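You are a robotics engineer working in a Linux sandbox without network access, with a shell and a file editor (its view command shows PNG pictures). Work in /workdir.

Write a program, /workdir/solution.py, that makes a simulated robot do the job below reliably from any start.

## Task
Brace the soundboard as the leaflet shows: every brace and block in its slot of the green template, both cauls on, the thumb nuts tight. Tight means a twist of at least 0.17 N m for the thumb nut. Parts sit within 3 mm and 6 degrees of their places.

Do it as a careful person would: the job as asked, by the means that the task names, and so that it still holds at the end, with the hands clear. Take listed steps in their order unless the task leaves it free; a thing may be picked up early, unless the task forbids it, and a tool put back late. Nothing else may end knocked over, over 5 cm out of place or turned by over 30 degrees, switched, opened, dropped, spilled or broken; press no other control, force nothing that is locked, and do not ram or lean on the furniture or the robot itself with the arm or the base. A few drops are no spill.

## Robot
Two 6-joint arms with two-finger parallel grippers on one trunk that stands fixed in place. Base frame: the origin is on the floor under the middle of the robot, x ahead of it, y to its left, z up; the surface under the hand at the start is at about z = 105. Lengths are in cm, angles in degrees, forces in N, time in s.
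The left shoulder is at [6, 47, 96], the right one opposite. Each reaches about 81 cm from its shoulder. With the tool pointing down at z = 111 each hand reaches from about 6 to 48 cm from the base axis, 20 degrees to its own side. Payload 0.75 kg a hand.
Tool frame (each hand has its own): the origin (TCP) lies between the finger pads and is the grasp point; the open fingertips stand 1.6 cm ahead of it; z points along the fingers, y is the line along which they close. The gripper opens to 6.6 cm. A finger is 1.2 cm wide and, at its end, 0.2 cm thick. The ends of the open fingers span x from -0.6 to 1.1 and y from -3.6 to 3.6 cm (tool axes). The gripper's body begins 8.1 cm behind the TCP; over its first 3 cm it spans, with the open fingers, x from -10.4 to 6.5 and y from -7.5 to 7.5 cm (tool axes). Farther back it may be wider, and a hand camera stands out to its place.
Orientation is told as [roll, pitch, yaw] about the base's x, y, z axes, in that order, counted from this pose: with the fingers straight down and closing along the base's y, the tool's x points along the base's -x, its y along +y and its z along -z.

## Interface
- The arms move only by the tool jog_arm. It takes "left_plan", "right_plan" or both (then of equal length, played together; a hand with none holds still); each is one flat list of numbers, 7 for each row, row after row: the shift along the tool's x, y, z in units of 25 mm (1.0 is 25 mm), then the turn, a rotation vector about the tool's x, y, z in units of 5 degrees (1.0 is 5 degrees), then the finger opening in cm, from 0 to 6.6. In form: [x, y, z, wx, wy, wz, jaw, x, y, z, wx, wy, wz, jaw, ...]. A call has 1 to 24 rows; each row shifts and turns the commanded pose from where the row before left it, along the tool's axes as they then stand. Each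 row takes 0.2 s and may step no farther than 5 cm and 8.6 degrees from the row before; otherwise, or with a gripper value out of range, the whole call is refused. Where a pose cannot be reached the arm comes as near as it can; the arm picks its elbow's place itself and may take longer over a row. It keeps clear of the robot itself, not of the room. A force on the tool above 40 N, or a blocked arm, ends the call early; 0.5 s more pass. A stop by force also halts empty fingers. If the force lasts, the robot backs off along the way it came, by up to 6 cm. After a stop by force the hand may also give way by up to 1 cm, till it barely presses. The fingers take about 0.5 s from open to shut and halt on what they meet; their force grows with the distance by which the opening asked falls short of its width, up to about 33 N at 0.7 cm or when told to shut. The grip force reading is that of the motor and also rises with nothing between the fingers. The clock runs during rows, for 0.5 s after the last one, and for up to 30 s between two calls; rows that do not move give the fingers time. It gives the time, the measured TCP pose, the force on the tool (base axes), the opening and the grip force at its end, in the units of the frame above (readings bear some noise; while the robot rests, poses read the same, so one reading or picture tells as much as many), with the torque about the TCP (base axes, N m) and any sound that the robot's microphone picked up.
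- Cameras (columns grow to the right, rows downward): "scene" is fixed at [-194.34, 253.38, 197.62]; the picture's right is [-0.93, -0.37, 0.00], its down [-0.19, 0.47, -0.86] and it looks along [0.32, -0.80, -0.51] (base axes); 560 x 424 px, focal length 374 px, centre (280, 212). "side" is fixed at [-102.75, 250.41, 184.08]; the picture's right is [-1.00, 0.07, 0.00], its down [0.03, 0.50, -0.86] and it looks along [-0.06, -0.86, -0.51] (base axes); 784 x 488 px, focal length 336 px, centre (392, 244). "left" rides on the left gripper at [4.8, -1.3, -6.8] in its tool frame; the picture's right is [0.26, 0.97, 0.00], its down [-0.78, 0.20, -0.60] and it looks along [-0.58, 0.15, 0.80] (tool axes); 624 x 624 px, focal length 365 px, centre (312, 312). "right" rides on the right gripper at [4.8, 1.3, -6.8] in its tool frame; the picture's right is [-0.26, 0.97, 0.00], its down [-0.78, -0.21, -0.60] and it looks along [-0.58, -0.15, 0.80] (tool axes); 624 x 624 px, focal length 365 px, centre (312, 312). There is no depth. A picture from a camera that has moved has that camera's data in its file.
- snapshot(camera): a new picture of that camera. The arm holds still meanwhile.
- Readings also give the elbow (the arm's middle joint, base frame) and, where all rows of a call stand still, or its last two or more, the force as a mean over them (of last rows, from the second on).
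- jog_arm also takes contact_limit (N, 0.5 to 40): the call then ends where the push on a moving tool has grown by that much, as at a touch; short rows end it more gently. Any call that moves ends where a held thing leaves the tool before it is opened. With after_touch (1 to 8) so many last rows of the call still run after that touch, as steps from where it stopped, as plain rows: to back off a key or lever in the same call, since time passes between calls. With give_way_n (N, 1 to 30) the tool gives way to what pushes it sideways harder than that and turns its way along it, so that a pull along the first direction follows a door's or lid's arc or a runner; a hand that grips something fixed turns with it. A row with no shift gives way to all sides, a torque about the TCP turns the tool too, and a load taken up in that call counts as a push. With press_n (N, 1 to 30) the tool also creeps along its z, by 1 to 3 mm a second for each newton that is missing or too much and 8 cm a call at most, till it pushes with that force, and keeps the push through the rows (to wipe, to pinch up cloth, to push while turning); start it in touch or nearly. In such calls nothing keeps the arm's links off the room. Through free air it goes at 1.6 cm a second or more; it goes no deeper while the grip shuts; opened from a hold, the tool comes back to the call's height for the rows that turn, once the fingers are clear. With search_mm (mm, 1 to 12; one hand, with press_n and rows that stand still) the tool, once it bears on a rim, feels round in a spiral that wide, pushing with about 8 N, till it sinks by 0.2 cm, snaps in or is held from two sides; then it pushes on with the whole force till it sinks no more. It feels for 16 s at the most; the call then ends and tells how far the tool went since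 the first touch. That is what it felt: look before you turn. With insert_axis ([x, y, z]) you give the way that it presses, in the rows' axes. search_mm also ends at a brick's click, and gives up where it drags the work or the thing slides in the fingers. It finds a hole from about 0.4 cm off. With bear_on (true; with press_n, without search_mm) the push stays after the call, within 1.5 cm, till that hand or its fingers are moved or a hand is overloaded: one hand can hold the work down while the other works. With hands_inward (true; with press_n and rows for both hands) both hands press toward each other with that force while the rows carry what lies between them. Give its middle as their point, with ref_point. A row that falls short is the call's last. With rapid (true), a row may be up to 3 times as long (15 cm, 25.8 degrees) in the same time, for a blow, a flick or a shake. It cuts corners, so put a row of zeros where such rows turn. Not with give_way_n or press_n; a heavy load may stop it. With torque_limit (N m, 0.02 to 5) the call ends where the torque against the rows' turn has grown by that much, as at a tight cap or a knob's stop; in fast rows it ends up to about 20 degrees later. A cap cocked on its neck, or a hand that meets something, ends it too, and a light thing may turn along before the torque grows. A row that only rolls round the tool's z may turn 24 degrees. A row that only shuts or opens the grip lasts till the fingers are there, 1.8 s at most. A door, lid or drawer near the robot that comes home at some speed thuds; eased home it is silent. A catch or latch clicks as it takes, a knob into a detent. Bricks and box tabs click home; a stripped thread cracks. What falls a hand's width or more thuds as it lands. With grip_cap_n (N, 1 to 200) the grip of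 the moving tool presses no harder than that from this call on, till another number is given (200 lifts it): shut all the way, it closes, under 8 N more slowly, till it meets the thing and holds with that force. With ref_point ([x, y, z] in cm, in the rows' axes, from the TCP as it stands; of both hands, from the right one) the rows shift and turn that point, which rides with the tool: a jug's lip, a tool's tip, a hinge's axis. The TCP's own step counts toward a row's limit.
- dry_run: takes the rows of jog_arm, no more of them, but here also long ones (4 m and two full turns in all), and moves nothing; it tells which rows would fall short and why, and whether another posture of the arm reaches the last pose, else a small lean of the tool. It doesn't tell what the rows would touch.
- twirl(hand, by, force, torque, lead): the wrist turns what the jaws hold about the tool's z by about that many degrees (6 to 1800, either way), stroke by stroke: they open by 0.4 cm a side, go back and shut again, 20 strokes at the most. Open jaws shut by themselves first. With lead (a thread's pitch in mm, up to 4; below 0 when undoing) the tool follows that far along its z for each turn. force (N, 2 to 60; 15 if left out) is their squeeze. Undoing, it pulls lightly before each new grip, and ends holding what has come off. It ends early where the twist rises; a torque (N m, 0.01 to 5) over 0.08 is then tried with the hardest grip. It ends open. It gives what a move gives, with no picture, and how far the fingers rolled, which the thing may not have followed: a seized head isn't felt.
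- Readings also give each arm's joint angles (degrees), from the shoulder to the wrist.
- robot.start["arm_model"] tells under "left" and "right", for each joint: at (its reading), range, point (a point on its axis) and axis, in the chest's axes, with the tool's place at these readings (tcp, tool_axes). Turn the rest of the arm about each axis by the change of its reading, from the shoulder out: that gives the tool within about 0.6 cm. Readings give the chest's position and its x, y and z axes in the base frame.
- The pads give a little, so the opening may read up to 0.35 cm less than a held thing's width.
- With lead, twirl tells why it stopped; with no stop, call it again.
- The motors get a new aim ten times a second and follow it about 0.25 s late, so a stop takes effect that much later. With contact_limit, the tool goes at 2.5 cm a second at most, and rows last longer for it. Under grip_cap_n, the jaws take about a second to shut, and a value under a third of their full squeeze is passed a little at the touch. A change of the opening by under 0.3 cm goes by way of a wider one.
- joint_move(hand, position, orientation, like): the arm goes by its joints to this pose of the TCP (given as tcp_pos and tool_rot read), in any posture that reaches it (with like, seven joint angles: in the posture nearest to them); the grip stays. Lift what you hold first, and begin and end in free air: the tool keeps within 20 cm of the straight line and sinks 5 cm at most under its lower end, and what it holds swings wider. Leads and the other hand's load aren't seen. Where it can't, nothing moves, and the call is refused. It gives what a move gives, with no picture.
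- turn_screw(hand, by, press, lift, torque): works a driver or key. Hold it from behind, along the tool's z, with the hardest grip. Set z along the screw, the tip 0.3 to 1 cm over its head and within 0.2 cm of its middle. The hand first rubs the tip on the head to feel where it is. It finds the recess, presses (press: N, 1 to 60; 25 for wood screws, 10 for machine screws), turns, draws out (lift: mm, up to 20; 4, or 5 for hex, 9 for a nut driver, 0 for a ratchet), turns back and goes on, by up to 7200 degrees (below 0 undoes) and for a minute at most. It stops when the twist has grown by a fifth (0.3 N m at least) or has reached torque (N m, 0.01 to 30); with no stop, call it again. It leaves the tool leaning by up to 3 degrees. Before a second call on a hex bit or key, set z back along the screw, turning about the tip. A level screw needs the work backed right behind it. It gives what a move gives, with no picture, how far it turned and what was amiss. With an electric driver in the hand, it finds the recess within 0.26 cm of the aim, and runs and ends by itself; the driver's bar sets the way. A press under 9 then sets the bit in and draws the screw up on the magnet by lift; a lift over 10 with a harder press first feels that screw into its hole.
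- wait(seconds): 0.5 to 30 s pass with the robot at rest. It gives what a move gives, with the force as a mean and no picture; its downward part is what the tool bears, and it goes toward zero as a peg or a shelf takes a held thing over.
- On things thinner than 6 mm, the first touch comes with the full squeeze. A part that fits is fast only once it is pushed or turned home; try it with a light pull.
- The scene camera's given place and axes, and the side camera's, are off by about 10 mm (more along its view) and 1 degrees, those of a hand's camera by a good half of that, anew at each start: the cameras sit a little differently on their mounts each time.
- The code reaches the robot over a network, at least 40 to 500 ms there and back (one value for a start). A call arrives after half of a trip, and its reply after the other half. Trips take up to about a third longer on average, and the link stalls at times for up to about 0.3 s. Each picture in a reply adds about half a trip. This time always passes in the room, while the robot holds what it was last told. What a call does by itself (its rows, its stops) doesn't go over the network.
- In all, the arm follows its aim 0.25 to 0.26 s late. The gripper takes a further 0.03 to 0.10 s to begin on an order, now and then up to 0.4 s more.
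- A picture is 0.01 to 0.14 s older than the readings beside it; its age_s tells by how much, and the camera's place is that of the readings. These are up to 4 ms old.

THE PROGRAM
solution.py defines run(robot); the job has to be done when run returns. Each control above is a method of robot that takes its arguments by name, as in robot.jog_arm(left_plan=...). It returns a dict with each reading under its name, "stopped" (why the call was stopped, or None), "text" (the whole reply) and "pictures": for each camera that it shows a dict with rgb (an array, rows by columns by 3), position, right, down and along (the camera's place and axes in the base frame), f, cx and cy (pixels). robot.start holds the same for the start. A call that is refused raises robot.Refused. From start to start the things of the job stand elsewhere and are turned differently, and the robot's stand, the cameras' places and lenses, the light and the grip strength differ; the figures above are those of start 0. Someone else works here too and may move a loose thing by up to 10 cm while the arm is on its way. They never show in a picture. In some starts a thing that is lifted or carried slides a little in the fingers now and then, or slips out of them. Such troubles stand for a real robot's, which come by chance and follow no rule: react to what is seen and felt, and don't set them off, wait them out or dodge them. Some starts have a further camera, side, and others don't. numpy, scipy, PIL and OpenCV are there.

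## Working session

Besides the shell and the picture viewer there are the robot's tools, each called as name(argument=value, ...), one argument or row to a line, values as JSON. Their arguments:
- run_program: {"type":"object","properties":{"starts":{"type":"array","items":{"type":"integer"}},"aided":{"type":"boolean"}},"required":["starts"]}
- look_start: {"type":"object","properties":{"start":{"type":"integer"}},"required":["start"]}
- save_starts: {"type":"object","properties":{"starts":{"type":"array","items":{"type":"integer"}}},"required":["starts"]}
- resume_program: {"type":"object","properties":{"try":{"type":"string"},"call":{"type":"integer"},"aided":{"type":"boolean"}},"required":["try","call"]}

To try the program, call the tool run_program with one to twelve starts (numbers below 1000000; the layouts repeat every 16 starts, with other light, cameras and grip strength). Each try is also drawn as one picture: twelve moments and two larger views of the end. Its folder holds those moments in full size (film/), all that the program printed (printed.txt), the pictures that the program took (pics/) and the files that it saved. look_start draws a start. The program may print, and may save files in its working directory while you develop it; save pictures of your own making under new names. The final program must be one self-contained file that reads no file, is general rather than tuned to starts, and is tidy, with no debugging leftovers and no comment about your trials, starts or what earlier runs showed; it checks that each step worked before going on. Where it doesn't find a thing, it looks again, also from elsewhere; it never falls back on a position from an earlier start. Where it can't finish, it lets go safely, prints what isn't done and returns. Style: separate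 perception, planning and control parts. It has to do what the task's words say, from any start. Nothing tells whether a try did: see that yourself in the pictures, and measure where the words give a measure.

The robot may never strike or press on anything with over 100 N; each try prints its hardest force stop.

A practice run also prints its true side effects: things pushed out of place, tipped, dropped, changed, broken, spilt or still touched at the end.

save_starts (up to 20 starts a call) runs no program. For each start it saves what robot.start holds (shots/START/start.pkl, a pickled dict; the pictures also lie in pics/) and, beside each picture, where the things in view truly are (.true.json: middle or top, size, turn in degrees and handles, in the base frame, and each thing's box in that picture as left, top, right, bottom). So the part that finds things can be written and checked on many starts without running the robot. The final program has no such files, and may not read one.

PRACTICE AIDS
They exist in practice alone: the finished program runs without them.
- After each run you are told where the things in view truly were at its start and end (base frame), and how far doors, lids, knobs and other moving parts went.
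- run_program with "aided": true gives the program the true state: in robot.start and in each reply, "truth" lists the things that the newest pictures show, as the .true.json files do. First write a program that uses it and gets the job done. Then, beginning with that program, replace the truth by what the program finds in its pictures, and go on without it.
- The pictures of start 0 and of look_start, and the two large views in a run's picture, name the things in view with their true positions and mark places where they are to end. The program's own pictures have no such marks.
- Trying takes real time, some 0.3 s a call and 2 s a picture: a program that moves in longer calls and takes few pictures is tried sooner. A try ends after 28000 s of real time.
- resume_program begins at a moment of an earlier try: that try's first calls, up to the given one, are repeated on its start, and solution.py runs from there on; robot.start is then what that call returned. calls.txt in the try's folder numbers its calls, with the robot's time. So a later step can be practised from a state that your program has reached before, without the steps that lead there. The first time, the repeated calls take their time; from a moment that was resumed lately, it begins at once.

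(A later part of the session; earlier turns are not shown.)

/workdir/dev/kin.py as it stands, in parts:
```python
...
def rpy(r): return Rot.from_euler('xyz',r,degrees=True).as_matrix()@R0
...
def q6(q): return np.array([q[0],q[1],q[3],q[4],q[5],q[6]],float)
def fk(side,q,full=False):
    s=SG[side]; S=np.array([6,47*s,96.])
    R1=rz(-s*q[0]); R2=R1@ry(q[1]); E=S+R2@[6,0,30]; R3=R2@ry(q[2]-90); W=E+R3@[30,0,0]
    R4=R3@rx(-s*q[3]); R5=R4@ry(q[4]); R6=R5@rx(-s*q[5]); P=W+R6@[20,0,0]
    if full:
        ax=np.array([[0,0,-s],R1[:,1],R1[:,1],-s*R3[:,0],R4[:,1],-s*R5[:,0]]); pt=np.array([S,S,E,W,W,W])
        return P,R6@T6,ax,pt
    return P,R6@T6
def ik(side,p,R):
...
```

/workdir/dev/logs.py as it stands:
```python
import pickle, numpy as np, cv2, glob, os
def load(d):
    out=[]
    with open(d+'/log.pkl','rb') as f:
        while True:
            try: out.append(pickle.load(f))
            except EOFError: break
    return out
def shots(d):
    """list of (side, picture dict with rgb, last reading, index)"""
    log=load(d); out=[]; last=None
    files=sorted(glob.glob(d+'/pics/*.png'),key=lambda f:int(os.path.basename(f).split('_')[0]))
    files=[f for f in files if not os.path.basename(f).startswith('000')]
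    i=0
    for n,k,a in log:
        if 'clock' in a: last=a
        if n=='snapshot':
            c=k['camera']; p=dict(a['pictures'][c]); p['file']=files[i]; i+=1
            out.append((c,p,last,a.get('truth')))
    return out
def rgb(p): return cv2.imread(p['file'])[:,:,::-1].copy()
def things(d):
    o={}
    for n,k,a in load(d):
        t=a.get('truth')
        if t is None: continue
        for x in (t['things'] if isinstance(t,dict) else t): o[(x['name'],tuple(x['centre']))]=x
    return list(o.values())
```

```bash
cd /workdir/dev; python3 -c "
import pickle,glob
from kin import *
np.set_printoptions(precision=2,suppress=True,linewidth=170)
o=pickle.load(open(glob.glob('../runs/*_start9/out.pkl')[-1],'rb'))
q0=None
for i,(t,q,a) in enumerate(o):
    if t=='jm': q0=q; print(q0)
    if t=='ramp' and i%2: continue
    p=np.array(a['left_tcp_pos']); qm=q6(a['left_joint angles']); P,R,ax,pt=fk('left',qm,True)
    tau=(np.cross(ax,(P-pt)/100)@np.array(a['left_force'])+ax@a['left_wrist_torque'])
    print(t[:4],round((q-q0)[0],2),'q-q0',(qm-q0).round(1),'dp',p-fk('left',q)[0],'tau',tau.round(1))
"
```

```text
Traceback (most recent call last):
  File "<string>", line 5, in <module>
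    o=pickle.load(open(glob.glob('../runs/*_start9/out.pkl')[-1],'rb'))
                       ~~~~~~~~~~~~~~~~~~~~~~~~~~~~~~~~~~~~~^^^^
IndexError: list index out of range
```

```bash
cd /workdir/dev; python3 -c "
from logs import *
from kin import *
np.set_printoptions(precision=2,suppress=True,linewidth=170)
o=load('../runs/006_start9')[1:]
q0=ik('left',np.array([45,25,92.]),rpy([0,0,-30])); print(q0)
ks=[0,0]+list(range(1,13))+list(range(11,-13,-1))+list(range(-11,1))+[0,0,2/.15]
for i,((n,k,a),kk) in enumerate(zip(o,ks)):
    if 2<i<49 and i%2==0: continue
    q=q0+kk*.15
    p=np.array(a['left_tcp_pos']); qm=q6(a['left_joint angles']); P,R,ax,pt=fk('left',qm,True)
    tau=(np.cross(ax,(P-pt)/100)@np.array(a['left_force'])+ax@a['left_wrist_torque'])
    print(n[:4],round(kk*.15,2),'q-q0',(qm-q0).round(1),'dp',p-fk('left',q)[0],'tau',tau.round(1))
"
```

```text
[29.43 21.16 87.92 -0.   70.91 -0.57]
join 0.0 q-q0 [0.1 0.3 0.9 0.  0.2 0.4] dp [-0.53  0.24 -0.65] tau [ 0.5  0.6  2.5  0.2  1.7 -0. ]
wait 0.0 q-q0 [0.1 0.4 0.8 0.  0.1 0.4] dp [-0.44  0.2  -0.65] tau [-0.   0.5  2.2  0.1  1.5 -0. ]
jog_ 0.15 q-q0 [ 0.1  0.4  0.8  0.2 -0.1 -0. ] dp [-0.22  0.21 -0.48] tau [-0.1  0.   0.9 -0.1  0.6  0. ]
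jog_ 0.3 q-q0 [0.3 0.7 0.8 0.2 0.3 0.4] dp [-0.23  0.18 -0.51] tau [0.4 0.  1.2 0.2 0.7 0. ]
jog_ 0.6 q-q0 [0.6 1.  0.8 0.4 0.4 0.6] dp [-0.02  0.13 -0.33] tau [ 0.  -0.9 -0.9 -0.1 -0.2 -0.1]
jog_ 0.9 q-q0 [0.8 1.1 1.  0.8 0.6 0.9] dp [ 0.1   0.12 -0.2 ] tau [-0.3 -1.4 -1.1 -0.1 -0.2 -0. ]
jog_ 1.2 q-q0 [0.9 1.5 1.1 1.1 1.1 1.1] dp [ 0.2   0.24 -0.13] tau [-0.3 -0.8 -0.6 -0.2 -0.2 -0. ]
jog_ 1.5 q-q0 [1.2 1.7 1.8 1.5 1.5 1.3] dp [-0.    0.31 -0.27] tau [-0.5 -1.4 -1.3 -0.3 -0.2 -0. ]
jog_ 1.8 q-q0 [1.6 2.  2.3 1.8 1.5 1.7] dp [-0.09  0.23 -0.33] tau [ 0.  -1.4 -1.1 -0.  -0.1 -0. ]
jog_ 1.5 q-q0 [1.6 2.1 2.2 1.4 1.6 1.6] dp [-0.51  0.23 -0.76] tau [-0.1  0.5  0.8 -0.   0.4  0. ]
jog_ 1.2 q-q0 [1.3 2.1 1.8 1.4 1.5 1.2] dp [-0.54  0.18 -0.95] tau [0.1 1.  2.  0.1 1.  0. ]
jog_ 0.9 q-q0 [1.1 2.1 1.5 1.1 1.  0.9] dp [-0.51  0.1  -1.19] tau [-0.   1.1  1.4  0.1  0.6  0.1]
jog_ 0.6 q-q0 [0.8 2.1 1.2 0.7 0.6 0.7] dp [-0.48  0.1  -1.4 ] tau [ 0.1  1.  -0.1  0.1 -0.4  0. ]
jog_ 0.3 q-q0 [0.6 2.1 0.8 0.3 0.5 0.5] dp [-0.55  0.1  -1.59] tau [ 0.1  0.7 -0.4  0.1 -0.5  0. ]
jog_ 0.0 q-q0 [0.1 1.9 0.6 0.3 0.1 0.1] dp [-0.58  0.11 -1.8 ] tau [-0.2  1.9  1.   0.  -0.3  0. ]
jog_ -0.3 q-q0 [-0.   1.6  0.5 -0.2 -0.1 -0. ] dp [-0.72  0.13 -1.85] tau [-0.1  1.4  0.6  0.  -0.1  0. ]
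jog_ -0.6 q-q0 [-0.5  1.3  0.3 -0.3 -0.5 -0.5] dp [-0.66  0.18 -1.9 ] tau [ 0.2  1.3  0.   0.2 -0.5  0. ]
jog_ -0.9 q-q0 [-0.7  1.  -0.2 -0.8 -0.7 -0.6] dp [-0.59  0.11 -1.82] tau [-0.1  1.3  0.7  0.1 -0.1  0. ]
jog_ -1.2 q-q0 [-0.9  0.8 -0.7 -1.2 -0.9 -0.9] dp [-0.54  0.07 -1.91] tau [ 0.4  1.7  0.7  0.2 -0.2 -0. ]
jog_ -1.5 q-q0 [-1.4  0.6 -0.9 -1.2 -1.2 -1.8] dp [-0.57  0.08 -1.97] tau [ 0.1  1.8  0.9  0.1 -0.1  0. ]
jog_ -1.8 q-q0 [-1.6  0.2 -1.1 -1.7 -1.9 -1.8] dp [-0.48  0.06 -1.97] tau [ 0.4  1.1 -0.1  0.2 -0.5  0. ]
jog_ -1.5 q-q0 [-1.6  0.2 -1.3 -1.6 -1.3 -1.8] dp [-0.17  0.25 -1.45] tau [-0.4  1.1  0.6 -0.2 -0.2 -0. ]
jog_ -1.2 q-q0 [-1.5  0.1 -1.3 -1.3 -1.3 -1.3] dp [ 0.09  0.27 -1.03] tau [ 0.1 -0.2 -1.4 -0.  -1.1 -0. ]
jog_ -0.9 q-q0 [-1.   0.1 -0.7 -1.  -1.2 -0.9] dp [-0.    0.2  -0.87] tau [-0.1 -1.  -2.2 -0.1 -1.1  0. ]
jog_ -0.6 q-q0 [-0.5  0.1 -0.4 -0.8 -1.  -0.5] dp [-0.    0.04 -0.63] tau [ 0.1 -0.2 -0.4  0.1 -0.3  0. ]
jog_ -0.3 q-q0 [-0.4  0.1 -0.3 -0.4 -0.2 -0.4] dp [ 0.01  0.16 -0.3 ] tau [-0.  -0.6  0.1 -0.   0.3 -0. ]
jog_ 0.0 q-q0 [-0.2  0.3  0.4 -0.1 -0.3 -0.3] dp [-0.07  0.26 -0.41] tau [ 0.1 -1.  -1.2 -0.  -0.3 -0. ]
wait 0.0 q-q0 [-0.1  0.3  0.5 -0.1 -0.3 -0.1] dp [-0.12  0.19 -0.46] tau [ 0.  -0.9 -0.3  0.1  0.1  0. ]
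wait 0.0 q-q0 [-0.1  0.4  0.6 -0.1 -0.2 -0.1] dp [-0.19  0.22 -0.58] tau [ 0.1 -0.3  0.1  0.1  0.2 -0. ]
jog_ 2.0 q-q0 [1.7 2.2 2.1 2.  1.8 1.4] dp [ 0.08  0.23 -0.21] tau [-0.  -0.8 -0.7 -0.1 -0.2 -0.1]
```

```bash
cd /workdir/dev; cat > plt.py <<'EOF'
import cv2,numpy as np
def plot(series,w=600,h=260,title=''):
    im=np.full((h,w,3),255,'u1'); lo=min(np.min(s) for s in series); hi=max(np.max(s) for s in series); n=max(len(s) for s in series)
    f=lambda y:h-12-(y-lo)/(hi-lo+1e-9)*(h-30)
    st=10**np.floor(np.log10((hi-lo)/2+1e-9)); st*= 5 if (hi-lo)/st>14 else 1
    for y in np.arange(np.ceil(lo/st)*st,hi,st): cv2.line(im,(30,int(f(y))),(w,int(f(y))),(220,220,220)); cv2.putText(im,'%g'%round(y,4),(0,int(f(y))+4),0,.35,(0,0,0))
    for s,c in zip(series,[(0,0,0),(0,0,255),(255,0,0),(0,150,0),(0,150,200),(200,0,200)]):
        P=np.c_[35+np.arange(len(s))*(w-40)/max(n-1,1),f(np.array(s))].astype('i4'); cv2.polylines(im,[P],False,c,1,cv2.LINE_AA)
        for p in P: cv2.circle(im,tuple(map(int,p)),2,c,-1)
    cv2.putText(im,title,(40,12),0,.45,(0,0,0)); return im
def save(ims,cols=3):
    while len(ims)%cols: ims.append(ims[0]*0+255)
    cv2.imwrite('/workdir/tmp/a.png',np.vstack([np.hstack(ims[i:i+cols]) for i in range(0,len(ims),cols)]))
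EOF
python3 -c "
from logs import *
from kin import *
from plt import *
o=load('../runs/006_start9')[1:]
q0=ik('left',np.array([45,25,92.]),rpy([0,0,-30]))
ks=np.array([0,0]+list(range(1,13))+list(range(11,-13,-1))+list(range(-11,1))+[0,0,2/.15])*.15
A=np.array([q6(a['left_joint angles'])-q0 for n,k,a in o]); B=np.array([ik('left',np.array(a['left_tcp_pos']),rpy(a['left_tool_rot']))-q0 for n,k,a in o])
save([plot([ks,A[:,j],B[:,j]],500,240,title=str(j)) for j in range(6)])
print(np.diff([a['clock'] for n,k,a in o]).round(1))
print([a['right_tcp_pos'] for n,k,a in o[::8]])
"
```

```text
[ 2.6  0.8  0.8  0.8  0.8  0.8  0.9  0.8  0.8  0.8  0.8  0.8  0.8  0.8
  1.   0.8  0.8  0.8  0.8  1.   0.8  0.8  0.8  0.9  0.7  0.8  0.8  0.9
  0.8  0.9  0.8  0.8  0.8  0.8  0.8  0.9  0.8  0.8  0.8  0.8  0.8  0.8
  0.8  0.8  0.8  0.8  0.8  0.8  0.8  2.6 10.6  1. ]
[[28.23, -5.69, 104.76], [28.22, -5.7, 104.73], [28.22, -5.71, 104.72], [28.21, -5.71, 104.73], [28.21, -5.7, 104.73], [28.21, -5.7, 104.74], [28.21, -5.7, 104.74]]
```

View /workdir/tmp/a.png

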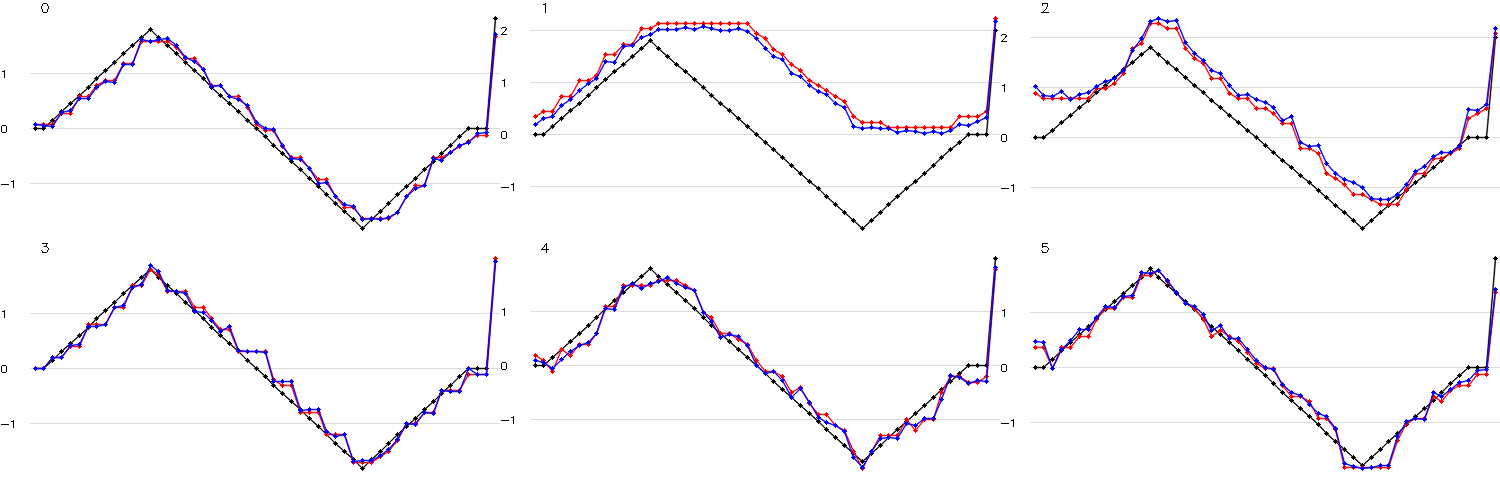

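```bash
cd /workdir
mkdir -p src; cat > src/a_geometry.py <<'EOF'
"""Braces a guitar soundboard with two arms.

The program has five parts: geometry (shapes and kinematics), perception (what the hand cameras
show), planning (grasps and paths), control (moving the arms) and the job itself.
Lengths are in cm and angles in degrees. Poses are 4 x 4 matrices in the base frame.
"""
import itertools
from dataclasses import dataclass, field

import cv2
import numpy as np
from scipy.interpolate import CubicSpline
from scipy.ndimage import map_coordinates
from scipy.spatial import ConvexHull
from scipy.spatial.transform import Rotation

# ======================================================================================
# Geometry: poses, solids, the board, the parts and the arms
# ======================================================================================

SIDES = ("left", "right")
SIGN = {"left": 1, "right": -1}
UP = np.array([0.0, 0.0, 1.0])


def other(side):
    return "right" if side == "left" else "left"


def wrap(angle, period=360.0):
    return (angle + period / 2) % period - period / 2


def unit(v):
    return v / np.maximum(np.linalg.norm(v, axis=-1, keepdims=True), 1e-12)


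def rot(axis, angle):
    """Rotation matrices about a coordinate axis, for one angle or an array of them."""
    a = np.radians(angle)
    i, j = (axis + 1) % 3, (axis + 2) % 3
    m = np.zeros(np.shape(a) + (3, 3))
    m[..., axis, axis] = 1
    m[..., i, i] = m[..., j, j] = np.cos(a)
    m[..., j, i] = np.sin(a)
    m[..., i, j] = -np.sin(a)
    return m


def turn(vector):
    return Rotation.from_rotvec(vector, degrees=True).as_matrix()


def turn_vector(matrix):
    return Rotation.from_matrix(matrix).as_rotvec(degrees=True)


def pose(position=(0, 0, 0), rotation=np.eye(3)):
    t = np.zeros(np.broadcast_shapes(np.shape(position)[:-1], np.shape(rotation)[:-2]) + (4, 4))
    t[..., :3, :3], t[..., :3, 3], t[..., 3, 3] = rotation, position, 1
    return t


def flat_pose(x, y, z, yaw):
    return pose((x, y, z), rot(2, yaw))


def inverse(t):
    r = np.swapaxes(t[..., :3, :3], -1, -2)
    return pose(-(r @ t[..., :3, 3:])[..., 0], r)


def carry(t, points):
    return np.asarray(points) @ t[:3, :3].T + t[:3, 3]


def shifted(t, shift):
    """The pose moved along the base's axes."""
    return pose(t[..., :3, 3] + shift, t[..., :3, :3])


def nudged(t, step):
    """The pose shifted by step[:3] and turned by step[3:], in its own axes."""
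    return t @ pose(step[..., :3], turn(step[..., 3:]))


def difference(a, b):
    """The step that nudges pose a onto pose b."""
    d = inverse(a) @ b
    return np.concatenate([d[..., :3, 3], turn_vector(d[..., :3, :3])], axis=-1)


def blend(a, b, share):
    share = np.asarray(share, float)[..., None]
    return nudged(a, share * difference(a, b))


def yaw_of(t):
    return np.degrees(np.arctan2(t[1, 0], t[0, 0]))


def tilt_of(t):
    return np.degrees(np.arccos(np.clip(t[2, 2], -1, 1)))


class Solid:
    """A convex body, given by its corners."""

    def __init__(self, corners, planes=None):
        self.corners = np.asarray(corners, float)
        self.planes = np.unique(ConvexHull(self.corners).equations.round(6), axis=0) if planes is None else planes

    def moved(self, t):
        normals = self.planes[:, :3] @ t[:3, :3].T
        return Solid(carry(t, self.corners), np.c_[normals, self.planes[:, 3] - normals @ t[:3, 3]])

    def clearance(self, points):
        """A lower bound of each point's distance; negative inside."""
        return (points @ self.planes[:, :3].T + self.planes[:, 3]).max(axis=-1)

    def hides(self, eye, points, margin=0.0):
        """Which points lie behind the body, as seen from the eye."""
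        start = self.planes[:, :3] @ eye + self.planes[:, 3] - margin
        rate = (points - eye) @ self.planes[:, :3].T
        rate[np.abs(rate) < 1e-9] = 1e-9
        at = -start / rate
        enter = np.where(rate < 0, at, 0).max(axis=-1)
        leave = np.where(rate > 0, at, 1).min(axis=-1)
        return np.maximum(enter, 0) < np.minimum(leave, 1)


def box(x, y, z):
    return Solid(list(itertools.product(x, y, z)))


def cylinder(radius, bottom, top, centre=(0, 0), facets=24):
    a = np.linspace(0, 2 * np.pi, facets, endpoint=False)
    return Solid([(centre[0] + radius * np.cos(b), centre[1] + radius * np.sin(b), z) for b in a for z in (bottom, top)])


# --- The arms ---------------------------------------------------------------------------

TOOL_DOWN = np.diag([-1.0, 1.0, -1.0])
FLANGE = np.array([[0.0, 0, 1], [0, 1, 0], [-1, 0, 0]])
UPPER_ARM = np.array([6.0, 0.0, 30.0])
FOREARM, HAND = 30.0, 20.0
JOINT_LOW = np.array([-175.0, -104, 13, -175, -105, -175])
JOINT_HIGH = np.array([175.0, 70, 178, 175, 126, 175])
PAD_X, TIP_Z = 0.315, 1.6


def shoulder(side):
    return np.array([6.0, 47.0 * SIGN[side], 96.0])


def arm_chain(side, q):
    """Elbow, wrist and tool pose for joint angles q (..., 6)."""
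    s = SIGN[side]
    upper = rot(2, -s * q[..., 0]) @ rot(1, q[..., 1])
    elbow = shoulder(side) + upper @ UPPER_ARM
    fore = upper @ rot(1, q[..., 2] - 90)
    wrist = elbow + FOREARM * fore[..., 0]
    hand = fore @ rot(0, -s * q[..., 3]) @ rot(1, q[..., 4]) @ rot(0, -s * q[..., 5])
    return elbow, wrist, pose(wrist + HAND * hand[..., 0], hand @ FLANGE)


def forward(side, q):
    return arm_chain(side, q)[2]


def backward(side, t):
    """Joint angles for tool poses, and how much farther the wrist could still reach."""
    s = SIGN[side]
    wrist = t[..., :3, 3] - HAND * t[..., :3, 2] - shoulder(side)
    upper, crook = np.linalg.norm(UPPER_ARM), np.arctan2(UPPER_ARM[0], UPPER_ARM[2])
    distance = np.linalg.norm(wrist, axis=-1)
    bend = np.arccos(np.clip((distance ** 2 - upper ** 2 - FOREARM ** 2) / (2 * upper * FOREARM), -1, 1))
    lean = (np.arctan2(np.hypot(wrist[..., 0], wrist[..., 1]), wrist[..., 2])
            - np.arctan2(FOREARM * np.sin(bend), upper + FOREARM * np.cos(bend)))
    heading = np.arctan2(wrist[..., 1], wrist[..., 0])
    fore = rot(2, np.degrees(heading)) @ rot(1, np.degrees(lean + bend) - 90)
    m = np.swapaxes(fore, -1, -2) @ t[..., :3, :3] @ FLANGE.T
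    q = [-s * heading, lean - crook, bend + crook, -s * np.arctan2(m[..., 1, 0], -m[..., 2, 0]),
         np.arccos(np.clip(m[..., 0, 0], -1, 1)), -s * np.arctan2(m[..., 0, 1], m[..., 0, 2])]
    return np.degrees(np.stack(q, axis=-1)), upper + FOREARM - distance


def jacobian(side, q):
    """How the tool moves (shift, turn; its own axes) for one degree of each joint."""
    return difference(forward(side, q), forward(side, q + 0.01 * np.eye(6))).T / 0.01


def tool_pose(position, yaw=0.0, lean=0.0, roll=0.0):
    """Fingers down, then leaning outward along the yaw direction."""
    return pose(position, rot(2, yaw) @ rot(1, -np.asarray(lean)) @ rot(0, roll) @ TOOL_DOWN)


def camera_mount(side):
    s = SIGN[side]
    axes = np.array([[0.2568 * s, 0.9665, 0], [-0.7749, 0.2060 * s, -0.5975], [-0.5776, 0.1532 * s, 0.8019]])
    return pose((4.775, -1.275 * s, -6.76), Rotation.from_matrix(axes.T).as_matrix())


FINGER_WEDGE = Solid([(0.805, 0, 1.6), (-0.175, 0, 1.6), (0.805, 0.177, 1.6), (-0.175, 0.177, 1.6),
                      (1.45, 0.5, -3.4), (-1.93, 0.5, -3.4), (1.83, 2.38, -3.4), (-1.93, 2.38, -3.4)])
FINGER_ROOT = Solid([(x, y, z) for y in (0.5, 3.0) for x, z in
                     ((1.8, -3.3), (3.0, -4.2), (3.6, -5.5), (3.6, -8.2), (-3.2, -8.2), (-1.95, -3.3))])


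def finger_solids(gap, shape=FINGER_WEDGE):
    """Both fingers in the tool's axes."""
    return [shape.moved(pose((0, s * gap / 2, 0), np.diag([1.0, s, 1.0]))) for s in (1, -1)]


# --- The board and the parts ---------------------------------------------------------------

TABLE_Z, BOARD_Z, FLOOR_Z, TEMPLATE_Z = 80.0, 81.8, 82.16, 82.5
COLLAR_Z, STUD_TOP_Z = 83.7, 86.5
STUDS = [(-13.8, -2.0), (13.8, -2.0), (-13.8, -14.2), (13.8, -14.2)]
SOUND_HOLE = (0.0, -9.0, 3.58)
OUTLINE_RADII = [20.28, 20.32, 20.40, 20.53, 20.68, 20.79, 20.81, 20.71, 20.45, 20.08, 19.57, 18.96, 18.23,
                 17.41, 16.53, 15.59, 14.63, 13.66, 12.80, 12.12, 11.65, 11.42, 11.41, 11.66, 12.27, 13.47,
                 15.29, 17.15, 18.65, 19.77, 20.57, 21.08, 21.33, 21.42, 21.40, 21.34, 21.30]
SLOT_PLAY = (0.16, 0.10)


@dataclass(eq=False)
class Kind:
    """A kind of part. Its own frame lies in the middle of its foot, x along its length."""
    name: str
    family: str
    size: tuple
    count: int = 1
    taper: float = 0.0
    end_height: float = 0.0
    notch: float = 0.0
    solid: Solid = field(init=False)

    def __post_init__(self):
        length, width, height = self.size
        if self.family == "nut":
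            self.solid = cylinder(length / 2, 0, height)
            return
        profile = [(length / 2, 0), (length / 2 - self.taper, height)]
        if self.taper:
            profile.append((length / 2, self.end_height))
        self.solid = Solid([(s * x, y, z) for s in (1, -1) for y in (-width / 2, width / 2) for x, z in profile])


LOWER_CROSS = Kind("lower cross brace", "brace", (27.5, 0.9, 1.6), 1, 5.0, 0.5, 3.25)
UPPER_CROSS = Kind("upper cross brace", "brace", (25.5, 0.9, 1.6), 1, 5.0, 0.5, 2.25)
SHOULDER_BAR = Kind("shoulder bar", "brace", (18.5, 0.9, 1.6), 1, 4.0, 0.5)
LONG_TONE_BAR = Kind("long tone bar", "brace", (15.0, 0.8, 1.3), 1, 4.0, 0.5)
SHORT_TONE_BAR = Kind("short tone bar", "brace", (12.0, 0.8, 1.3), 1, 3.0, 0.5)
FINGER_BRACE = Kind("finger brace", "brace", (6.2, 0.8, 1.3), 2, 1.8, 0.5)
SHORT_BRACE = Kind("short brace", "brace", (4.2, 0.8, 1.3), 4, 1.2, 0.5)
NECK_BLOCK = Kind("neck block", "block", (5.5, 3.0, 6.0))
TAIL_BLOCK = Kind("tail block", "block", (5.0, 1.8, 6.5))
CAUL = Kind("caul", "caul", (31.0, 2.2, 1.4), 2)
NUT = Kind("thumb nut", "nut", (2.5, 2.5, 1.4), 4)
KINDS = [LOWER_CROSS, UPPER_CROSS, SHOULDER_BAR, LONG_TONE_BAR, SHORT_TONE_BAR, FINGER_BRACE, SHORT_BRACE,
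         NECK_BLOCK, TAIL_BLOCK, CAUL, NUT]

# The slots in the board's frame: kind, x, y and direction.
SLOTS = [(LOWER_CROSS, -2.298, 0.298, -45), (UPPER_CROSS, 1.591, -0.409, -135),
         (LONG_TONE_BAR, -1.39, 8.795, -21), (SHORT_TONE_BAR, 2.205, 12.29, -21), (SHOULDER_BAR, 0, -14.2, 0),
         (FINGER_BRACE, 6.364, -2, -45), (FINGER_BRACE, -6.364, -2, 45),
         (SHORT_BRACE, 9.19, 2.243, -45), (SHORT_BRACE, -9.19, 2.243, 45),
         (SHORT_BRACE, 5, -11, 90), (SHORT_BRACE, -5, -11, 90),
         (NECK_BLOCK, 0, -18.3, 0), (TAIL_BLOCK, 0, 17.9, 0)]


def template_outline(step=1.5):
    """Points on the template's outer edge, and their outward normals."""
    radius = CubicSpline(np.linspace(0, 180, len(OUTLINE_RADII)), OUTLINE_RADII, bc_type="clamped")

    def at(a):
        return np.c_[np.sin(np.radians(a)), np.cos(np.radians(a))] * radius(np.abs(a))[:, None]

    a = np.arange(-180 + step / 2, 180, step)
    along = unit(at(a + 0.01) - at(a - 0.01))
    return at(a), np.c_[-along[:, 1], along[:, 0]]


def template_edges():
    """Points on every edge of the template, normals that point into the green, and slot numbers."""
    points, normals = template_outline()
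    points, normals, owner = [points], [-normals], [np.full(len(points), -1)]
    for number, (kind, x, y, yaw) in enumerate(SLOTS):
        play = SLOT_PLAY[::-1] if kind.family == "block" else SLOT_PLAY
        half = (np.array(kind.size[:2]) + play) / 2
        for axis, s in itertools.product((0, 1), (1, -1)):
            span = half[1 - axis] - 0.25
            local = np.zeros((max(3, int(span / 0.2)), 2))
            local[:, axis], local[:, 1 - axis] = s * half[axis], np.linspace(-span, span, len(local))
            world = local @ rot(2, yaw)[:2, :2].T + (x, y)
            world = world[np.linalg.norm(world - (0, -2), axis=1) > 1.2]
            points.append(world)
            normals.append(np.tile(s * rot(2, yaw)[:2, axis], (len(world), 1)))
            owner.append(np.full(len(world), number))
    return np.vstack(points), np.vstack(normals), np.concatenate(owner)


STUD_SOLIDS = [s for c in STUDS for s in (cylinder(0.75, BOARD_Z, COLLAR_Z, c, 8), cylinder(0.3, COLLAR_Z, STUD_TOP_Z, c, 8))]
BOARD_SOLID = box((-16.8, 16.8), (-22.9, 22.1), (TABLE_Z, BOARD_Z))
EOF
cat > src/b_vision.py <<'EOF'


# ======================================================================================
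# Perception: fitting known shapes to the edges in a picture
# ======================================================================================

class View:
    """One picture of a hand camera, with the arm's state when it was taken."""

    def __init__(self, side, picture, joints, gap):
        self.side, self.joints, self.gap = side, joints, gap
        self.rgb = np.asarray(picture["rgb"])
        self.focal = picture["f"]
        self.centre = np.array([picture["cx"], picture["cy"]])
        self.size = np.array(self.rgb.shape[1::-1])
        self.camera = self.tool = None
        self.fingers = []

    def locate(self, camera, mount):
        self.camera, self.tool = camera, camera @ inverse(mount)
        self.fingers = [s.moved(self.tool) for shape in (FINGER_WEDGE, FINGER_ROOT) for s in finger_solids(self.gap, shape)]

    def project(self, points, camera=None):
        camera = self.camera if camera is None else camera
        local = (points - camera[:3, 3]) @ camera[:3, :3]
        return self.centre + self.focal * local[..., :2] / np.maximum(local[..., 2:], 0.05)

    def rays(self, pixels, camera=None):
        camera = self.camera if camera is None else camera
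        flat = (np.asarray(pixels) - self.centre) / self.focal
        return np.concatenate([flat, np.ones_like(flat[..., :1])], axis=-1) @ camera[:3, :3].T

    def on_plane(self, pixels, height, camera=None):
        camera = self.camera if camera is None else camera
        rays = self.rays(pixels, camera)
        return camera[:3, 3] + rays * (height - camera[2, 3]) / np.minimum(rays[..., 2:], -0.02)

    def in_frame(self, pixels, border=3):
        return ((pixels > border) & (pixels < self.size - border)).all(axis=-1)

    def sees(self, points, solids=(), margin=0.12):
        """Which points are in the picture and hidden neither by the fingers nor by the solids."""
        seen = self.in_frame(self.project(points))
        for solid in (*self.fingers, *solids):
            seen[seen] = ~solid.hides(self.camera[:3, 3], points[seen], margin)
        return seen

    def finger_mask(self, margin=0.15, cell=4):
        columns, rows = np.meshgrid(*(np.arange(cell / 2, n, cell) for n in self.size))
        far = self.camera[:3, 3] + 15 * self.rays(np.c_[columns.ravel(), rows.ravel()])
        hidden = np.any([s.hides(self.camera[:3, 3], far, margin) for s in self.fingers], axis=0)
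        return cv2.resize(hidden.reshape(rows.shape).astype(np.uint8), tuple(self.size), interpolation=cv2.INTER_NEAREST) > 0

    def channels(self, blur=0.0):
        image = self.rgb.astype(np.float32)
        return cv2.split(cv2.GaussianBlur(image, (0, 0), blur) if blur else image)

    def green(self):
        r, g, b = self.channels(1.0)
        return (g > 1.2 * r + 4) & (g > 0.92 * b)


def sample(image, pixels):
    return map_coordinates(image, [pixels[..., 1] - 0.5, pixels[..., 0] - 0.5], order=1, mode="nearest")


def find_steps(image, pixels, normals, reach):
    """Along each normal, where the image falls most steeply, and by how much per pixel."""
    offsets = np.arange(-np.ceil(reach) - 1.5, np.ceil(reach) + 1.51, 0.5)
    profile = sample(image, pixels[:, None] + normals[:, None] * offsets[:, None])
    fall = profile[:, :-2] - profile[:, 2:]
    fall = (fall[:, :-2] + 2 * fall[:, 1:-1] + fall[:, 2:]) / 4
    offsets = offsets[2:-2]
    best = (fall * (1 - 0.3 * (offsets / (reach + 1)) ** 2))[:, 1:-1].argmax(axis=1) + 1
    a, b, c = (fall[np.arange(len(best)), best + k] for k in (-1, 0, 1))
    found = offsets[best] + 0.25 * np.clip((a - c) / np.minimum(a - 2 * b + c, -1e-6), -1, 1)
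    return pixels + normals * found[:, None], np.where((b >= a) & (b >= c), b, 0)


def outline_points(view, corners, spacing, camera=None, wanted=None):
    """Points on the outline of a convex body as the camera sees it, with outward normals in the picture."""
    pixels = view.project(corners, camera)
    ring = cv2.convexHull(pixels.astype(np.float32), returnPoints=False)[:, 0]
    points, normals = [np.zeros((0, 3))], [np.zeros((0, 2))]
    for i, j in zip(ring, np.roll(ring, -1)):
        edge = pixels[j] - pixels[i]
        length = np.linalg.norm(edge)
        if length < 2 or (wanted and not wanted(i, j)):
            continue
        normal = np.array([edge[1], -edge[0]]) / length
        normal *= np.sign(normal @ (pixels[i] - pixels[ring].mean(axis=0)))
        count = int(np.clip(max(length / spacing, min(3, length / 3)), 1, 80))
        inset = min(0.5, 2.0 / length)
        share = inset + (1 - 2 * inset) * (np.arange(count) + 0.5) / count
        points.append(corners[i] + share[:, None] * (corners[j] - corners[i]))
        normals.append(np.tile(normal, (count, 1)))
    return np.vstack(points), np.vstack(normals)


def robust_fit(misfit, start, scale, prior=None, rounds=4):
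    """Least squares that shrugs off outliers. The prior is an information matrix about zero.

    Gives the values, the information that the data hold about them, and the final misfits.
    """
    x = np.array(start, float)
    prior = 1e-6 * np.eye(len(x)) if prior is None else prior
    for _ in range(rounds):
        r = misfit(x)
        slope = np.array([misfit(x + 1e-3 * e) - r for e in np.eye(len(x))]).T / 1e-3
        weight = 1 / (1 + (r / scale) ** 2) / scale ** 2
        information = slope.T @ (slope * weight[:, None])
        x -= np.linalg.solve(information + prior, slope.T @ (r * weight) + prior @ x)
    return x, information, misfit(x)


def prior_of(*spreads):
    return np.diag(1.0 / np.square(np.hstack(spreads)))


TEMPLATE_EDGES = template_edges()
MAP_SCALE, MAP_HALF = 10, 45


def outline_distance_map():
    """Distance to the template's outer edge on a grid in the board's frame; negative inside."""
    inside = np.zeros((2 * MAP_HALF * MAP_SCALE,) * 2, np.uint8)
    cv2.fillPoly(inside, [np.round((template_outline()[0] + MAP_HALF) * MAP_SCALE - 0.5).astype(np.int32)], 1)
    return (cv2.distanceTransform(1 - inside, cv2.DIST_L2, 5) - cv2.distanceTransform(inside, cv2.DIST_L2, 5)) / MAP_SCALE


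OUTLINE_DISTANCE = outline_distance_map()


def green_patches(view):
    """The large green areas of a picture, with their slots closed, and where the fingers are."""
    r, g, b = view.channels(1.0)
    green = view.green()
    dark = cv2.morphologyEx(((np.maximum(r, b) < 80) & ~green).astype(np.uint8), cv2.MORPH_OPEN, np.ones((11, 11)))
    fingers = cv2.dilate(dark & view.finger_mask(1.2), np.ones((15, 15))) > 0
    solid = cv2.morphologyEx((green & ~fingers).astype(np.uint8), cv2.MORPH_OPEN, np.ones((5, 5)))
    count, labels, stats, _ = cv2.connectedComponentsWithStats(solid)
    areas = stats[1:, cv2.CC_STAT_AREA]
    large = np.isin(labels, 1 + np.flatnonzero(areas > max(1500, 0.1 * areas.max(initial=0))))
    return cv2.morphologyEx(large.astype(np.uint8), cv2.MORPH_CLOSE, np.ones((15, 15))), fingers


def spot_board(view):
    """A rough pose of the board from the green in one picture, or None."""
    patches, fingers = green_patches(view)
    rows, columns = np.mgrid[4:view.size[1]:8, 4:view.size[0]:8].reshape(2, -1)
    ground = view.on_plane(np.c_[columns, rows], TEMPLATE_Z)[:, :2]
    usable = ~fingers[rows, columns] & (np.linalg.norm(ground - (55, 0), axis=1) < 50)
    ground, green = ground[usable], patches[rows, columns][usable] > 0
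    if green.sum() < 150:
        return None
    best, steps = (-np.inf, None), np.arange(-14, 14.1, 2.0)
    places = ground[green].mean(axis=0) + np.array(list(itertools.product(steps, steps)))
    for yaw in range(-180, 180, 10):
        local = (ground - places[:, None]) @ rot(2, yaw)[:2, :2]
        depth = np.clip(sample(OUTLINE_DISTANCE, (local + MAP_HALF) * MAP_SCALE), -2, 2)
        score = (depth * np.where(green, -1, 1)).mean(axis=1)
        if score.max() > best[0]:
            best = score.max(), flat_pose(*places[score.argmax()], 0, yaw)
    return best[1]


def align_outline(view, camera, prior):
    """Brings the camera (in the board's frame) near its true pose by the green's outer edge."""
    patches, fingers = green_patches(view)
    contours = cv2.findContours(patches, cv2.RETR_EXTERNAL, cv2.CHAIN_APPROX_NONE)[0]
    if not contours:
        return camera
    pixels = np.vstack(contours)[::4, 0]
    near_finger = cv2.dilate(fingers.astype(np.uint8), np.ones((9, 9)))[pixels[:, 1], pixels[:, 0]] > 0
    pixels = pixels[view.in_frame(pixels, 10) & ~near_finger] + 0.5
    if len(pixels) < 30:
        return camera

    def misfit(step):
        ground = view.on_plane(pixels, TEMPLATE_Z, nudged(camera, step))
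        return sample(OUTLINE_DISTANCE, (ground[:, :2] + MAP_HALF) * MAP_SCALE)

    step = np.zeros(6)
    for scale in (2.0, 1.0, 0.5, 0.25):
        step = robust_fit(misfit, step, scale, prior * 10, 5)[0]
    return nudged(camera, step)


@dataclass
class Sighting:
    """A camera pose measured against the board or against the fingers."""
    side: str
    joints: np.ndarray
    camera: np.ndarray
    covariance: np.ndarray
    on_board: bool


def fit_camera(view, camera, edges, image, reaches, prior, least):
    """Moves a camera pose till known edges lie on the picture's; edges(camera) gives points and normals."""
    step = np.zeros(6)
    for reach in reaches:
        now = nudged(camera, step)
        points, normals = edges(now)
        if len(points) < least:
            return None
        found, strength = find_steps(image, view.project(points, now), normals, reach)
        clear = strength > 5
        if clear.sum() < least:
            return None
        points, normals, found = points[clear], normals[clear], found[clear]
        step, information, left = robust_fit(
            lambda s: ((view.project(points, nudged(camera, s)) - found) * normals).sum(axis=1),
            step, max(0.4, reach / 5), prior, 3)
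    if (np.abs(left) < 0.7).sum() < max(least, 0.6 * len(clear)):
        return None
    return nudged(camera, step), np.linalg.inv(information / 8 + 1e-3 * np.eye(6))


def sight_board(view, board, solids, filled, prior, rough=False):
    """The camera's pose in the board's frame, from the edges of the template."""
    camera = inverse(board) @ view.camera
    mount = inverse(view.tool) @ view.camera
    if rough:
        camera = align_outline(view, camera, prior)
    flat, inward, owner = TEMPLATE_EDGES
    free = ~np.isin(owner, filled)
    flat, inward = flat[free], np.c_[inward[free], np.zeros(free.sum())]
    fingers = [s.moved(inverse(view.camera)) for s in view.fingers]
    solids = [s.moved(inverse(board)) for s in solids] + STUD_SOLIDS

    def edges(now):
        wall_seen = ((now[:2, 3] - flat) * inward[:, :2]).sum(axis=1) < 0
        points = np.c_[flat, np.where(wall_seen, FLOOR_Z, TEMPLATE_Z)]
        pixels = view.project(points, now)
        along = view.project(points + 0.05 * np.cross(UP, inward), now) - pixels
        normals = unit(np.c_[-along[:, 1], along[:, 0]])
        across = ((view.project(points + 0.5 * inward, now) - pixels) * normals).sum(axis=1)
        sight = unit(points - now[:3, 3])
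        hidden_width = (TEMPLATE_Z - FLOOR_Z) * np.abs((sight * inward).sum(axis=1) / sight[:, 2])
        use = view.in_frame(pixels, 8) & (np.abs(across) > 2.5) & (hidden_width < 0.6)
        for solid in solids + [s.moved(now) for s in fingers]:
            use[use] = ~solid.hides(now[:3, 3], points[use], 0.2)
        return points[use], (normals * np.sign(across)[:, None])[use]

    reaches = (14, 9, 6, 4, 2.5, 2) if rough else (7, 4, 2.5, 2)
    fit = fit_camera(view, camera, edges, view.channels()[0], reaches, prior, 40)
    return fit and Sighting(view.side, view.joints, *fit, True)


def sight_fingers(view, mount, rough=False):
    """The camera's pose in the tool's frame, from the outlines of the empty fingers."""
    def edges(now):
        found = [outline_points(view, s.corners, 8, now, lambda i, j: min(i, j) < 4) for s in finger_solids(view.gap)]
        points, normals = (np.vstack(x) for x in zip(*found))
        use = (points[:, 2] > -1.9) & view.in_frame(view.project(points, now), 8)
        return points[use], -normals[use]

    brightness = 60 * np.log(view.rgb.max(axis=2).astype(np.float32) + 25)
    if rough:
        shifts = np.array(list(itertools.product(np.arange(-1.8, 1.81, 0.3), repeat=3)))
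        smooth = cv2.GaussianBlur(np.minimum(brightness, 300), (0, 0), 4)
        points, normals = edges(mount)
        pixels = view.project(points - shifts[:, None], mount)
        contrast = sample(smooth, pixels - 8 * normals) - sample(smooth, pixels + 8 * normals)
        mount = shifted(mount, shifts[np.clip(contrast, -30, 30).mean(axis=1).argmax()])
    reaches = (20, 12, 8, 5, 3, 2) if rough else (5, 3, 2)
    fit = fit_camera(view, mount, edges, brightness, reaches, prior_of([0.8] * 3, [0.5] * 3), 25)
    return fit and Sighting(view.side, view.joints, *fit, False)


class Calibration:
    """Where the hands, their cameras and the board truly are.

    Each arm has six joint offsets, a shift of its base and six errors of its camera's mount.
    """
    SPREAD = np.array([1, 1, 1, 4, 4, 4] + [1.0] * 3 + [0.6] * 6)
    BOARD_NOISE = np.diag(np.square([0.03] * 3 + [0.05] * 3))
    FINGER_NOISE = np.diag(np.square([0.03] * 3 + [0.15, 0.15, 0.08]))

    def __init__(self):
        self.values = np.zeros(33)
        self.board_guess = np.eye(4)
        self.sightings = []
        self.spread = np.concatenate([self.SPREAD, self.SPREAD, [10, 10, 15]])
        self.covariance = np.diag(self.spread ** 2)
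        self.nominal_mounts = {side: camera_mount(side) for side in SIDES}

    def errors(self, side, values=None):
        values = self.values if values is None else values
        return values[:15] if side == "left" else values[15:30]

    def board(self, values=None):
        x, y, yaw = (self.values if values is None else values)[30:]
        return self.board_guess @ flat_pose(x, y, 0, yaw)

    def mount(self, side, values=None):
        return nudged(self.nominal_mounts[side], self.errors(side, values)[9:])

    def tool(self, side, joints, values=None):
        errors = self.errors(side, values)
        return shifted(forward(side, joints + errors[:6]), errors[6:9])

    def camera(self, side, joints, values=None):
        return self.tool(side, joints, values) @ self.mount(side, values)

    def joints_for(self, side, tool):
        """The readings at which the tool truly has this pose, and the reach that is left."""
        errors = self.errors(side)
        joints, spare = backward(side, shifted(tool, -errors[6:9]))
        return joints - errors[:6], spare

    def camera_prior(self, side, joints):
        """Information about the camera's pose against the board before a new picture is used."""
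        def seen(values):
            return inverse(self.board(values)) @ self.camera(side, joints, values)

        slope = difference(seen(self.values), np.array([seen(self.values + 1e-3 * e) for e in np.eye(33)])).T / 1e-3
        return np.linalg.inv(slope @ self.covariance @ slope.T + 25 * self.BOARD_NOISE)

    def add(self, sighting):
        self.sightings.append(sighting)
        groups = []
        for side, on_board in itertools.product(SIDES, (True, False)):
            own = [s for s in self.sightings if s.side == side and s.on_board == on_board]
            if own:
                noise = self.BOARD_NOISE if on_board else self.FINGER_NOISE
                whiten = np.linalg.inv(np.linalg.cholesky(np.array([s.covariance + noise for s in own])))
                groups.append((side, on_board, np.array([s.joints for s in own]), np.array([s.camera for s in own]), whiten))

        def misfit(values):
            parts = []
            for side, on_board, joints, cameras, whiten in groups:
                model = inverse(self.board(values)) @ self.camera(side, joints, values) if on_board else self.mount(side, values)
                parts.append((whiten @ difference(cameras, model)[..., None]).ravel())
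            return np.concatenate(parts)

        prior = prior_of(self.spread)
        if len(self.sightings) < 30:
            self.values = robust_fit(lambda v: misfit(v) / 30, self.values, 1.0, prior / 900, 2)[0]
        self.values, information, self.left = robust_fit(lambda v: misfit(v) / 2.5, self.values, 1.0, prior / 6.25, 3)
        self.covariance = np.linalg.inv(6.25 * information + prior)
EOF
cat > dev/core.py <<'EOF'
import glob as _g
for _f in sorted(_g.glob('/workdir/src/*.py')): exec(compile(open(_f).read(),_f,'exec'))
np.set_printoptions(precision=2,suppress=True,linewidth=170)
EOF
cat > dev/t_cal.py <<'EOF'
import sys,time
from logs import *
exec(open('/workdir/dev/core.py').read())
def mkview(side,p,last):
    p=dict(p); p['rgb']=rgb(p)
    cam=pose(np.array(p['position']),Rotation.from_matrix(np.array([p['right'],p['down'],p['along']]).T).as_matrix())
    return View(side,p,backward(side,cam@inverse(camera_mount(side)))[0],last[side+'_finger_gap'])
def calibrate(d,order=None,verbose=True):
    S=shots(d); cal=Calibration(); first=True; V=[]; nf={s:0 for s in SIDES}; o=[]
    for i in order or range(len(S)):
        side,p,last,tr=S[i]; v=mkview(side,p,last); V.append(v); v.i=i
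        v.locate(cal.camera(side,v.joints),cal.mount(side))
        f=None
        if v.gap>1.4 and (nf[side]<4 or v.gap<6):
            f=sight_fingers(v,cal.mount(side),nf[side]==0)
            if f: cal.add(f); nf[side]+=1
            v.locate(cal.camera(side,v.joints),cal.mount(side))
        if first:
            b=spot_board(v); first=b is None
            if first: continue
            cal.board_guess=b
        prior=cal.camera_prior(side,v.joints); sd=np.sqrt(np.diag(np.linalg.inv(prior)))
        s=sight_board(v,cal.board(),[],[],prior,sd[3:].max()>.5)
        if s:
            e=difference(inverse(cal.board())@v.camera,s.camera); cal.add(s); o.append('%d:%.2f/%.2f'%(i,np.linalg.norm(e[:3]),np.linalg.norm(e[3:])))
        else: o.append('%d:-'%i)
    for v in V: v.locate(cal.camera(v.side,v.joints),cal.mount(v.side))
    if verbose:
        print(d[-12:],' '.join(o),nf); b=cal.board(); print('  board',b[:2,3],round(yaw_of(b),2),'rms',np.sqrt(np.mean((cal.left*2.5)**2)).round(2))
        if verbose>1:
            for s in SIDES: print('  ',cal.errors(s))
    return cal,V
if __name__=='__main__':
    t=time.time()
    for s in (11,12): calibrate(f'../runs/005_start{s}',verbose=2)
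    print(time.time()-t)
    for s in range(8): calibrate(f'../runs/004_start{s}',[3,4,2,9,10,8,0,1,6,7])
EOF
cd dev; python3 t_cal.py
```

```text
/005_start11 0:8.15/15.07 1:0.76/0.42 2:0.10/0.17 3:0.09/0.23 4:0.11/0.16 5:0.07/0.10 6:0.06/0.07 7:0.08/0.08 8:0.03/0.09 9:0.07/0.08 10:0.20/0.09 11:0.13/0.23 12:- 13:1.76/4.34 14:0.14/0.09 15:0.04/0.21 16:0.05/0.15 17:0.06/0.08 18:0.03/0.15 19:0.05/0.12 20:0.05/0.08 21:0.04/0.09 22:0.08/0.14 23:0.04/0.07 24:0.08/0.10 25:0.12/0.20 26:- 27:- 28:- 29:- 30:- 31:- 32:- 33:- 34:- 35:- 36:- 37:- 38:- 39:- 40:- 41:- 42:- 43:- 44:- {'left': 10, 'right': 10}
  board [49.12 -2.34] 0.14 rms 0.65
   [-0.54 -0.   -0.46  0.61  4.53 -5.    0.32  0.11 -0.26  0.06 -0.19 -0.3   0.33  0.31 -0.51]
   [-0.11 -0.07  0.14  1.09  0.83 -4.6  -0.29 -0.12 -0.2   0.02  0.12  1.24 -0.13 -0.23  0.23]
/005_start12 0:0.46/0.45 1:0.13/0.12 2:0.05/0.16 3:0.03/0.17 4:0.07/0.08 5:0.04/0.17 6:0.02/0.04 7:0.02/0.05 8:0.02/0.05 9:0.02/0.03 10:0.06/0.08 11:0.05/0.12 12:- 13:0.17/3.95 14:0.16/0.08 15:0.04/0.12 16:0.03/0.14 17:0.03/0.06 18:0.08/0.11 19:0.03/0.03 20:0.01/0.09 21:0.03/0.02 22:0.01/0.05 23:0.03/0.09 24:0.12/0.15 25:0.07/0.15 26:- 27:0.04/0.17 28:0.08/0.16 29:0.06/0.10 30:0.07/0.14 31:0.06/0.12 32:0.07/0.13 33:0.07/0.13 34:0.05/0.11 35:0.06/0.12 36:- 37:- 38:- 39:- 40:- 41:- 42:- 43:- 44:- {'left': 10, 'right': 10}
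  board [50.25 -2.1 ] 0.33 rms 0.45
   [-0.41  0.17 -0.07 -0.08  0.08 -0.48 -0.16  0.13 -0.09 -0.39 -0.08 -0.92  0.02  0.08 -0.06]
   [-0.68  0.09 -0.48  3.36 -0.48  0.44  0.16 -0.14 -0.21 -0.46 -0.33  0.14  0.11 -0.07  0.23]
28.821751832962036
s/004_start0 3:3.43/4.58 4:0.26/0.38 2:0.07/0.06 9:1.40/1.99 10:0.06/0.28 8:- 0:- 1:0.06/0.10 6:- 7:- {'left': 4, 'right': 4}
  board [49.33  7.31] 0.03 rms 0.23
s/004_start1 3:2.29/1.66 4:0.13/0.22 2:0.12/0.19 9:0.61/2.36 10:0.17/0.29 8:- 0:0.05/0.15 1:- 6:- 7:- {'left': 4, 'right': 4}
  board [65.48  7.42] -0.1 rms 0.39
s/004_start2 3:1.97/4.79 4:0.61/1.13 2:0.20/0.16 9:0.49/1.24 10:0.07/0.24 8:0.12/0.35 0:- 1:- 6:- 7:- {'left': 4, 'right': 4}
  board [50.   -2.07] 0.49 rms 0.5
s/004_start3 3:3.40/3.75 4:0.10/0.37 2:0.16/0.18 9:2.09/4.19 10:0.21/0.55 8:0.11/0.11 0:- 1:- 6:0.15/0.18 7:0.07/0.13 {'left': 4, 'right': 4}
  board [49.89 -7.73] -0.31 rms 0.41
s/004_start4 3:2.22/3.15 4:0.23/0.68 2:0.23/0.19 9:0.58/1.54 10:0.09/0.04 8:0.09/0.06 0:- 1:0.03/0.14 6:- 7:- {'left': 4, 'right': 4}
  board [49.57  7.92] 0.33 rms 0.35
s/004_start5 3:1.67/1.69 4:0.13/0.21 2:0.10/0.06 9:1.03/3.13 10:0.20/0.37 8:0.09/0.12 0:0.02/0.12 1:0.03/0.04 6:- 7:- {'left': 4, 'right': 4}
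  board [49.99  7.8 ] 0.21 rms 0.31
s/004_start6 3:2.07/2.20 4:0.15/0.21 2:0.25/0.23 9:1.10/2.15 10:0.05/0.08 8:0.06/0.04 0:- 1:0.07/0.19 6:- 7:- {'left': 4, 'right': 4}
  board [55.09  8.04] 0.6 rms 0.55
s/004_start7 3:2.54/2.95 4:0.09/0.23 2:0.12/0.16 9:1.34/2.29 10:0.08/0.27 8:0.10/0.14 0:- 1:0.03/0.11 6:- 7:- {'left': 4, 'right': 4}
  board [55.1   1.84] -0.53 rms 0.35
```

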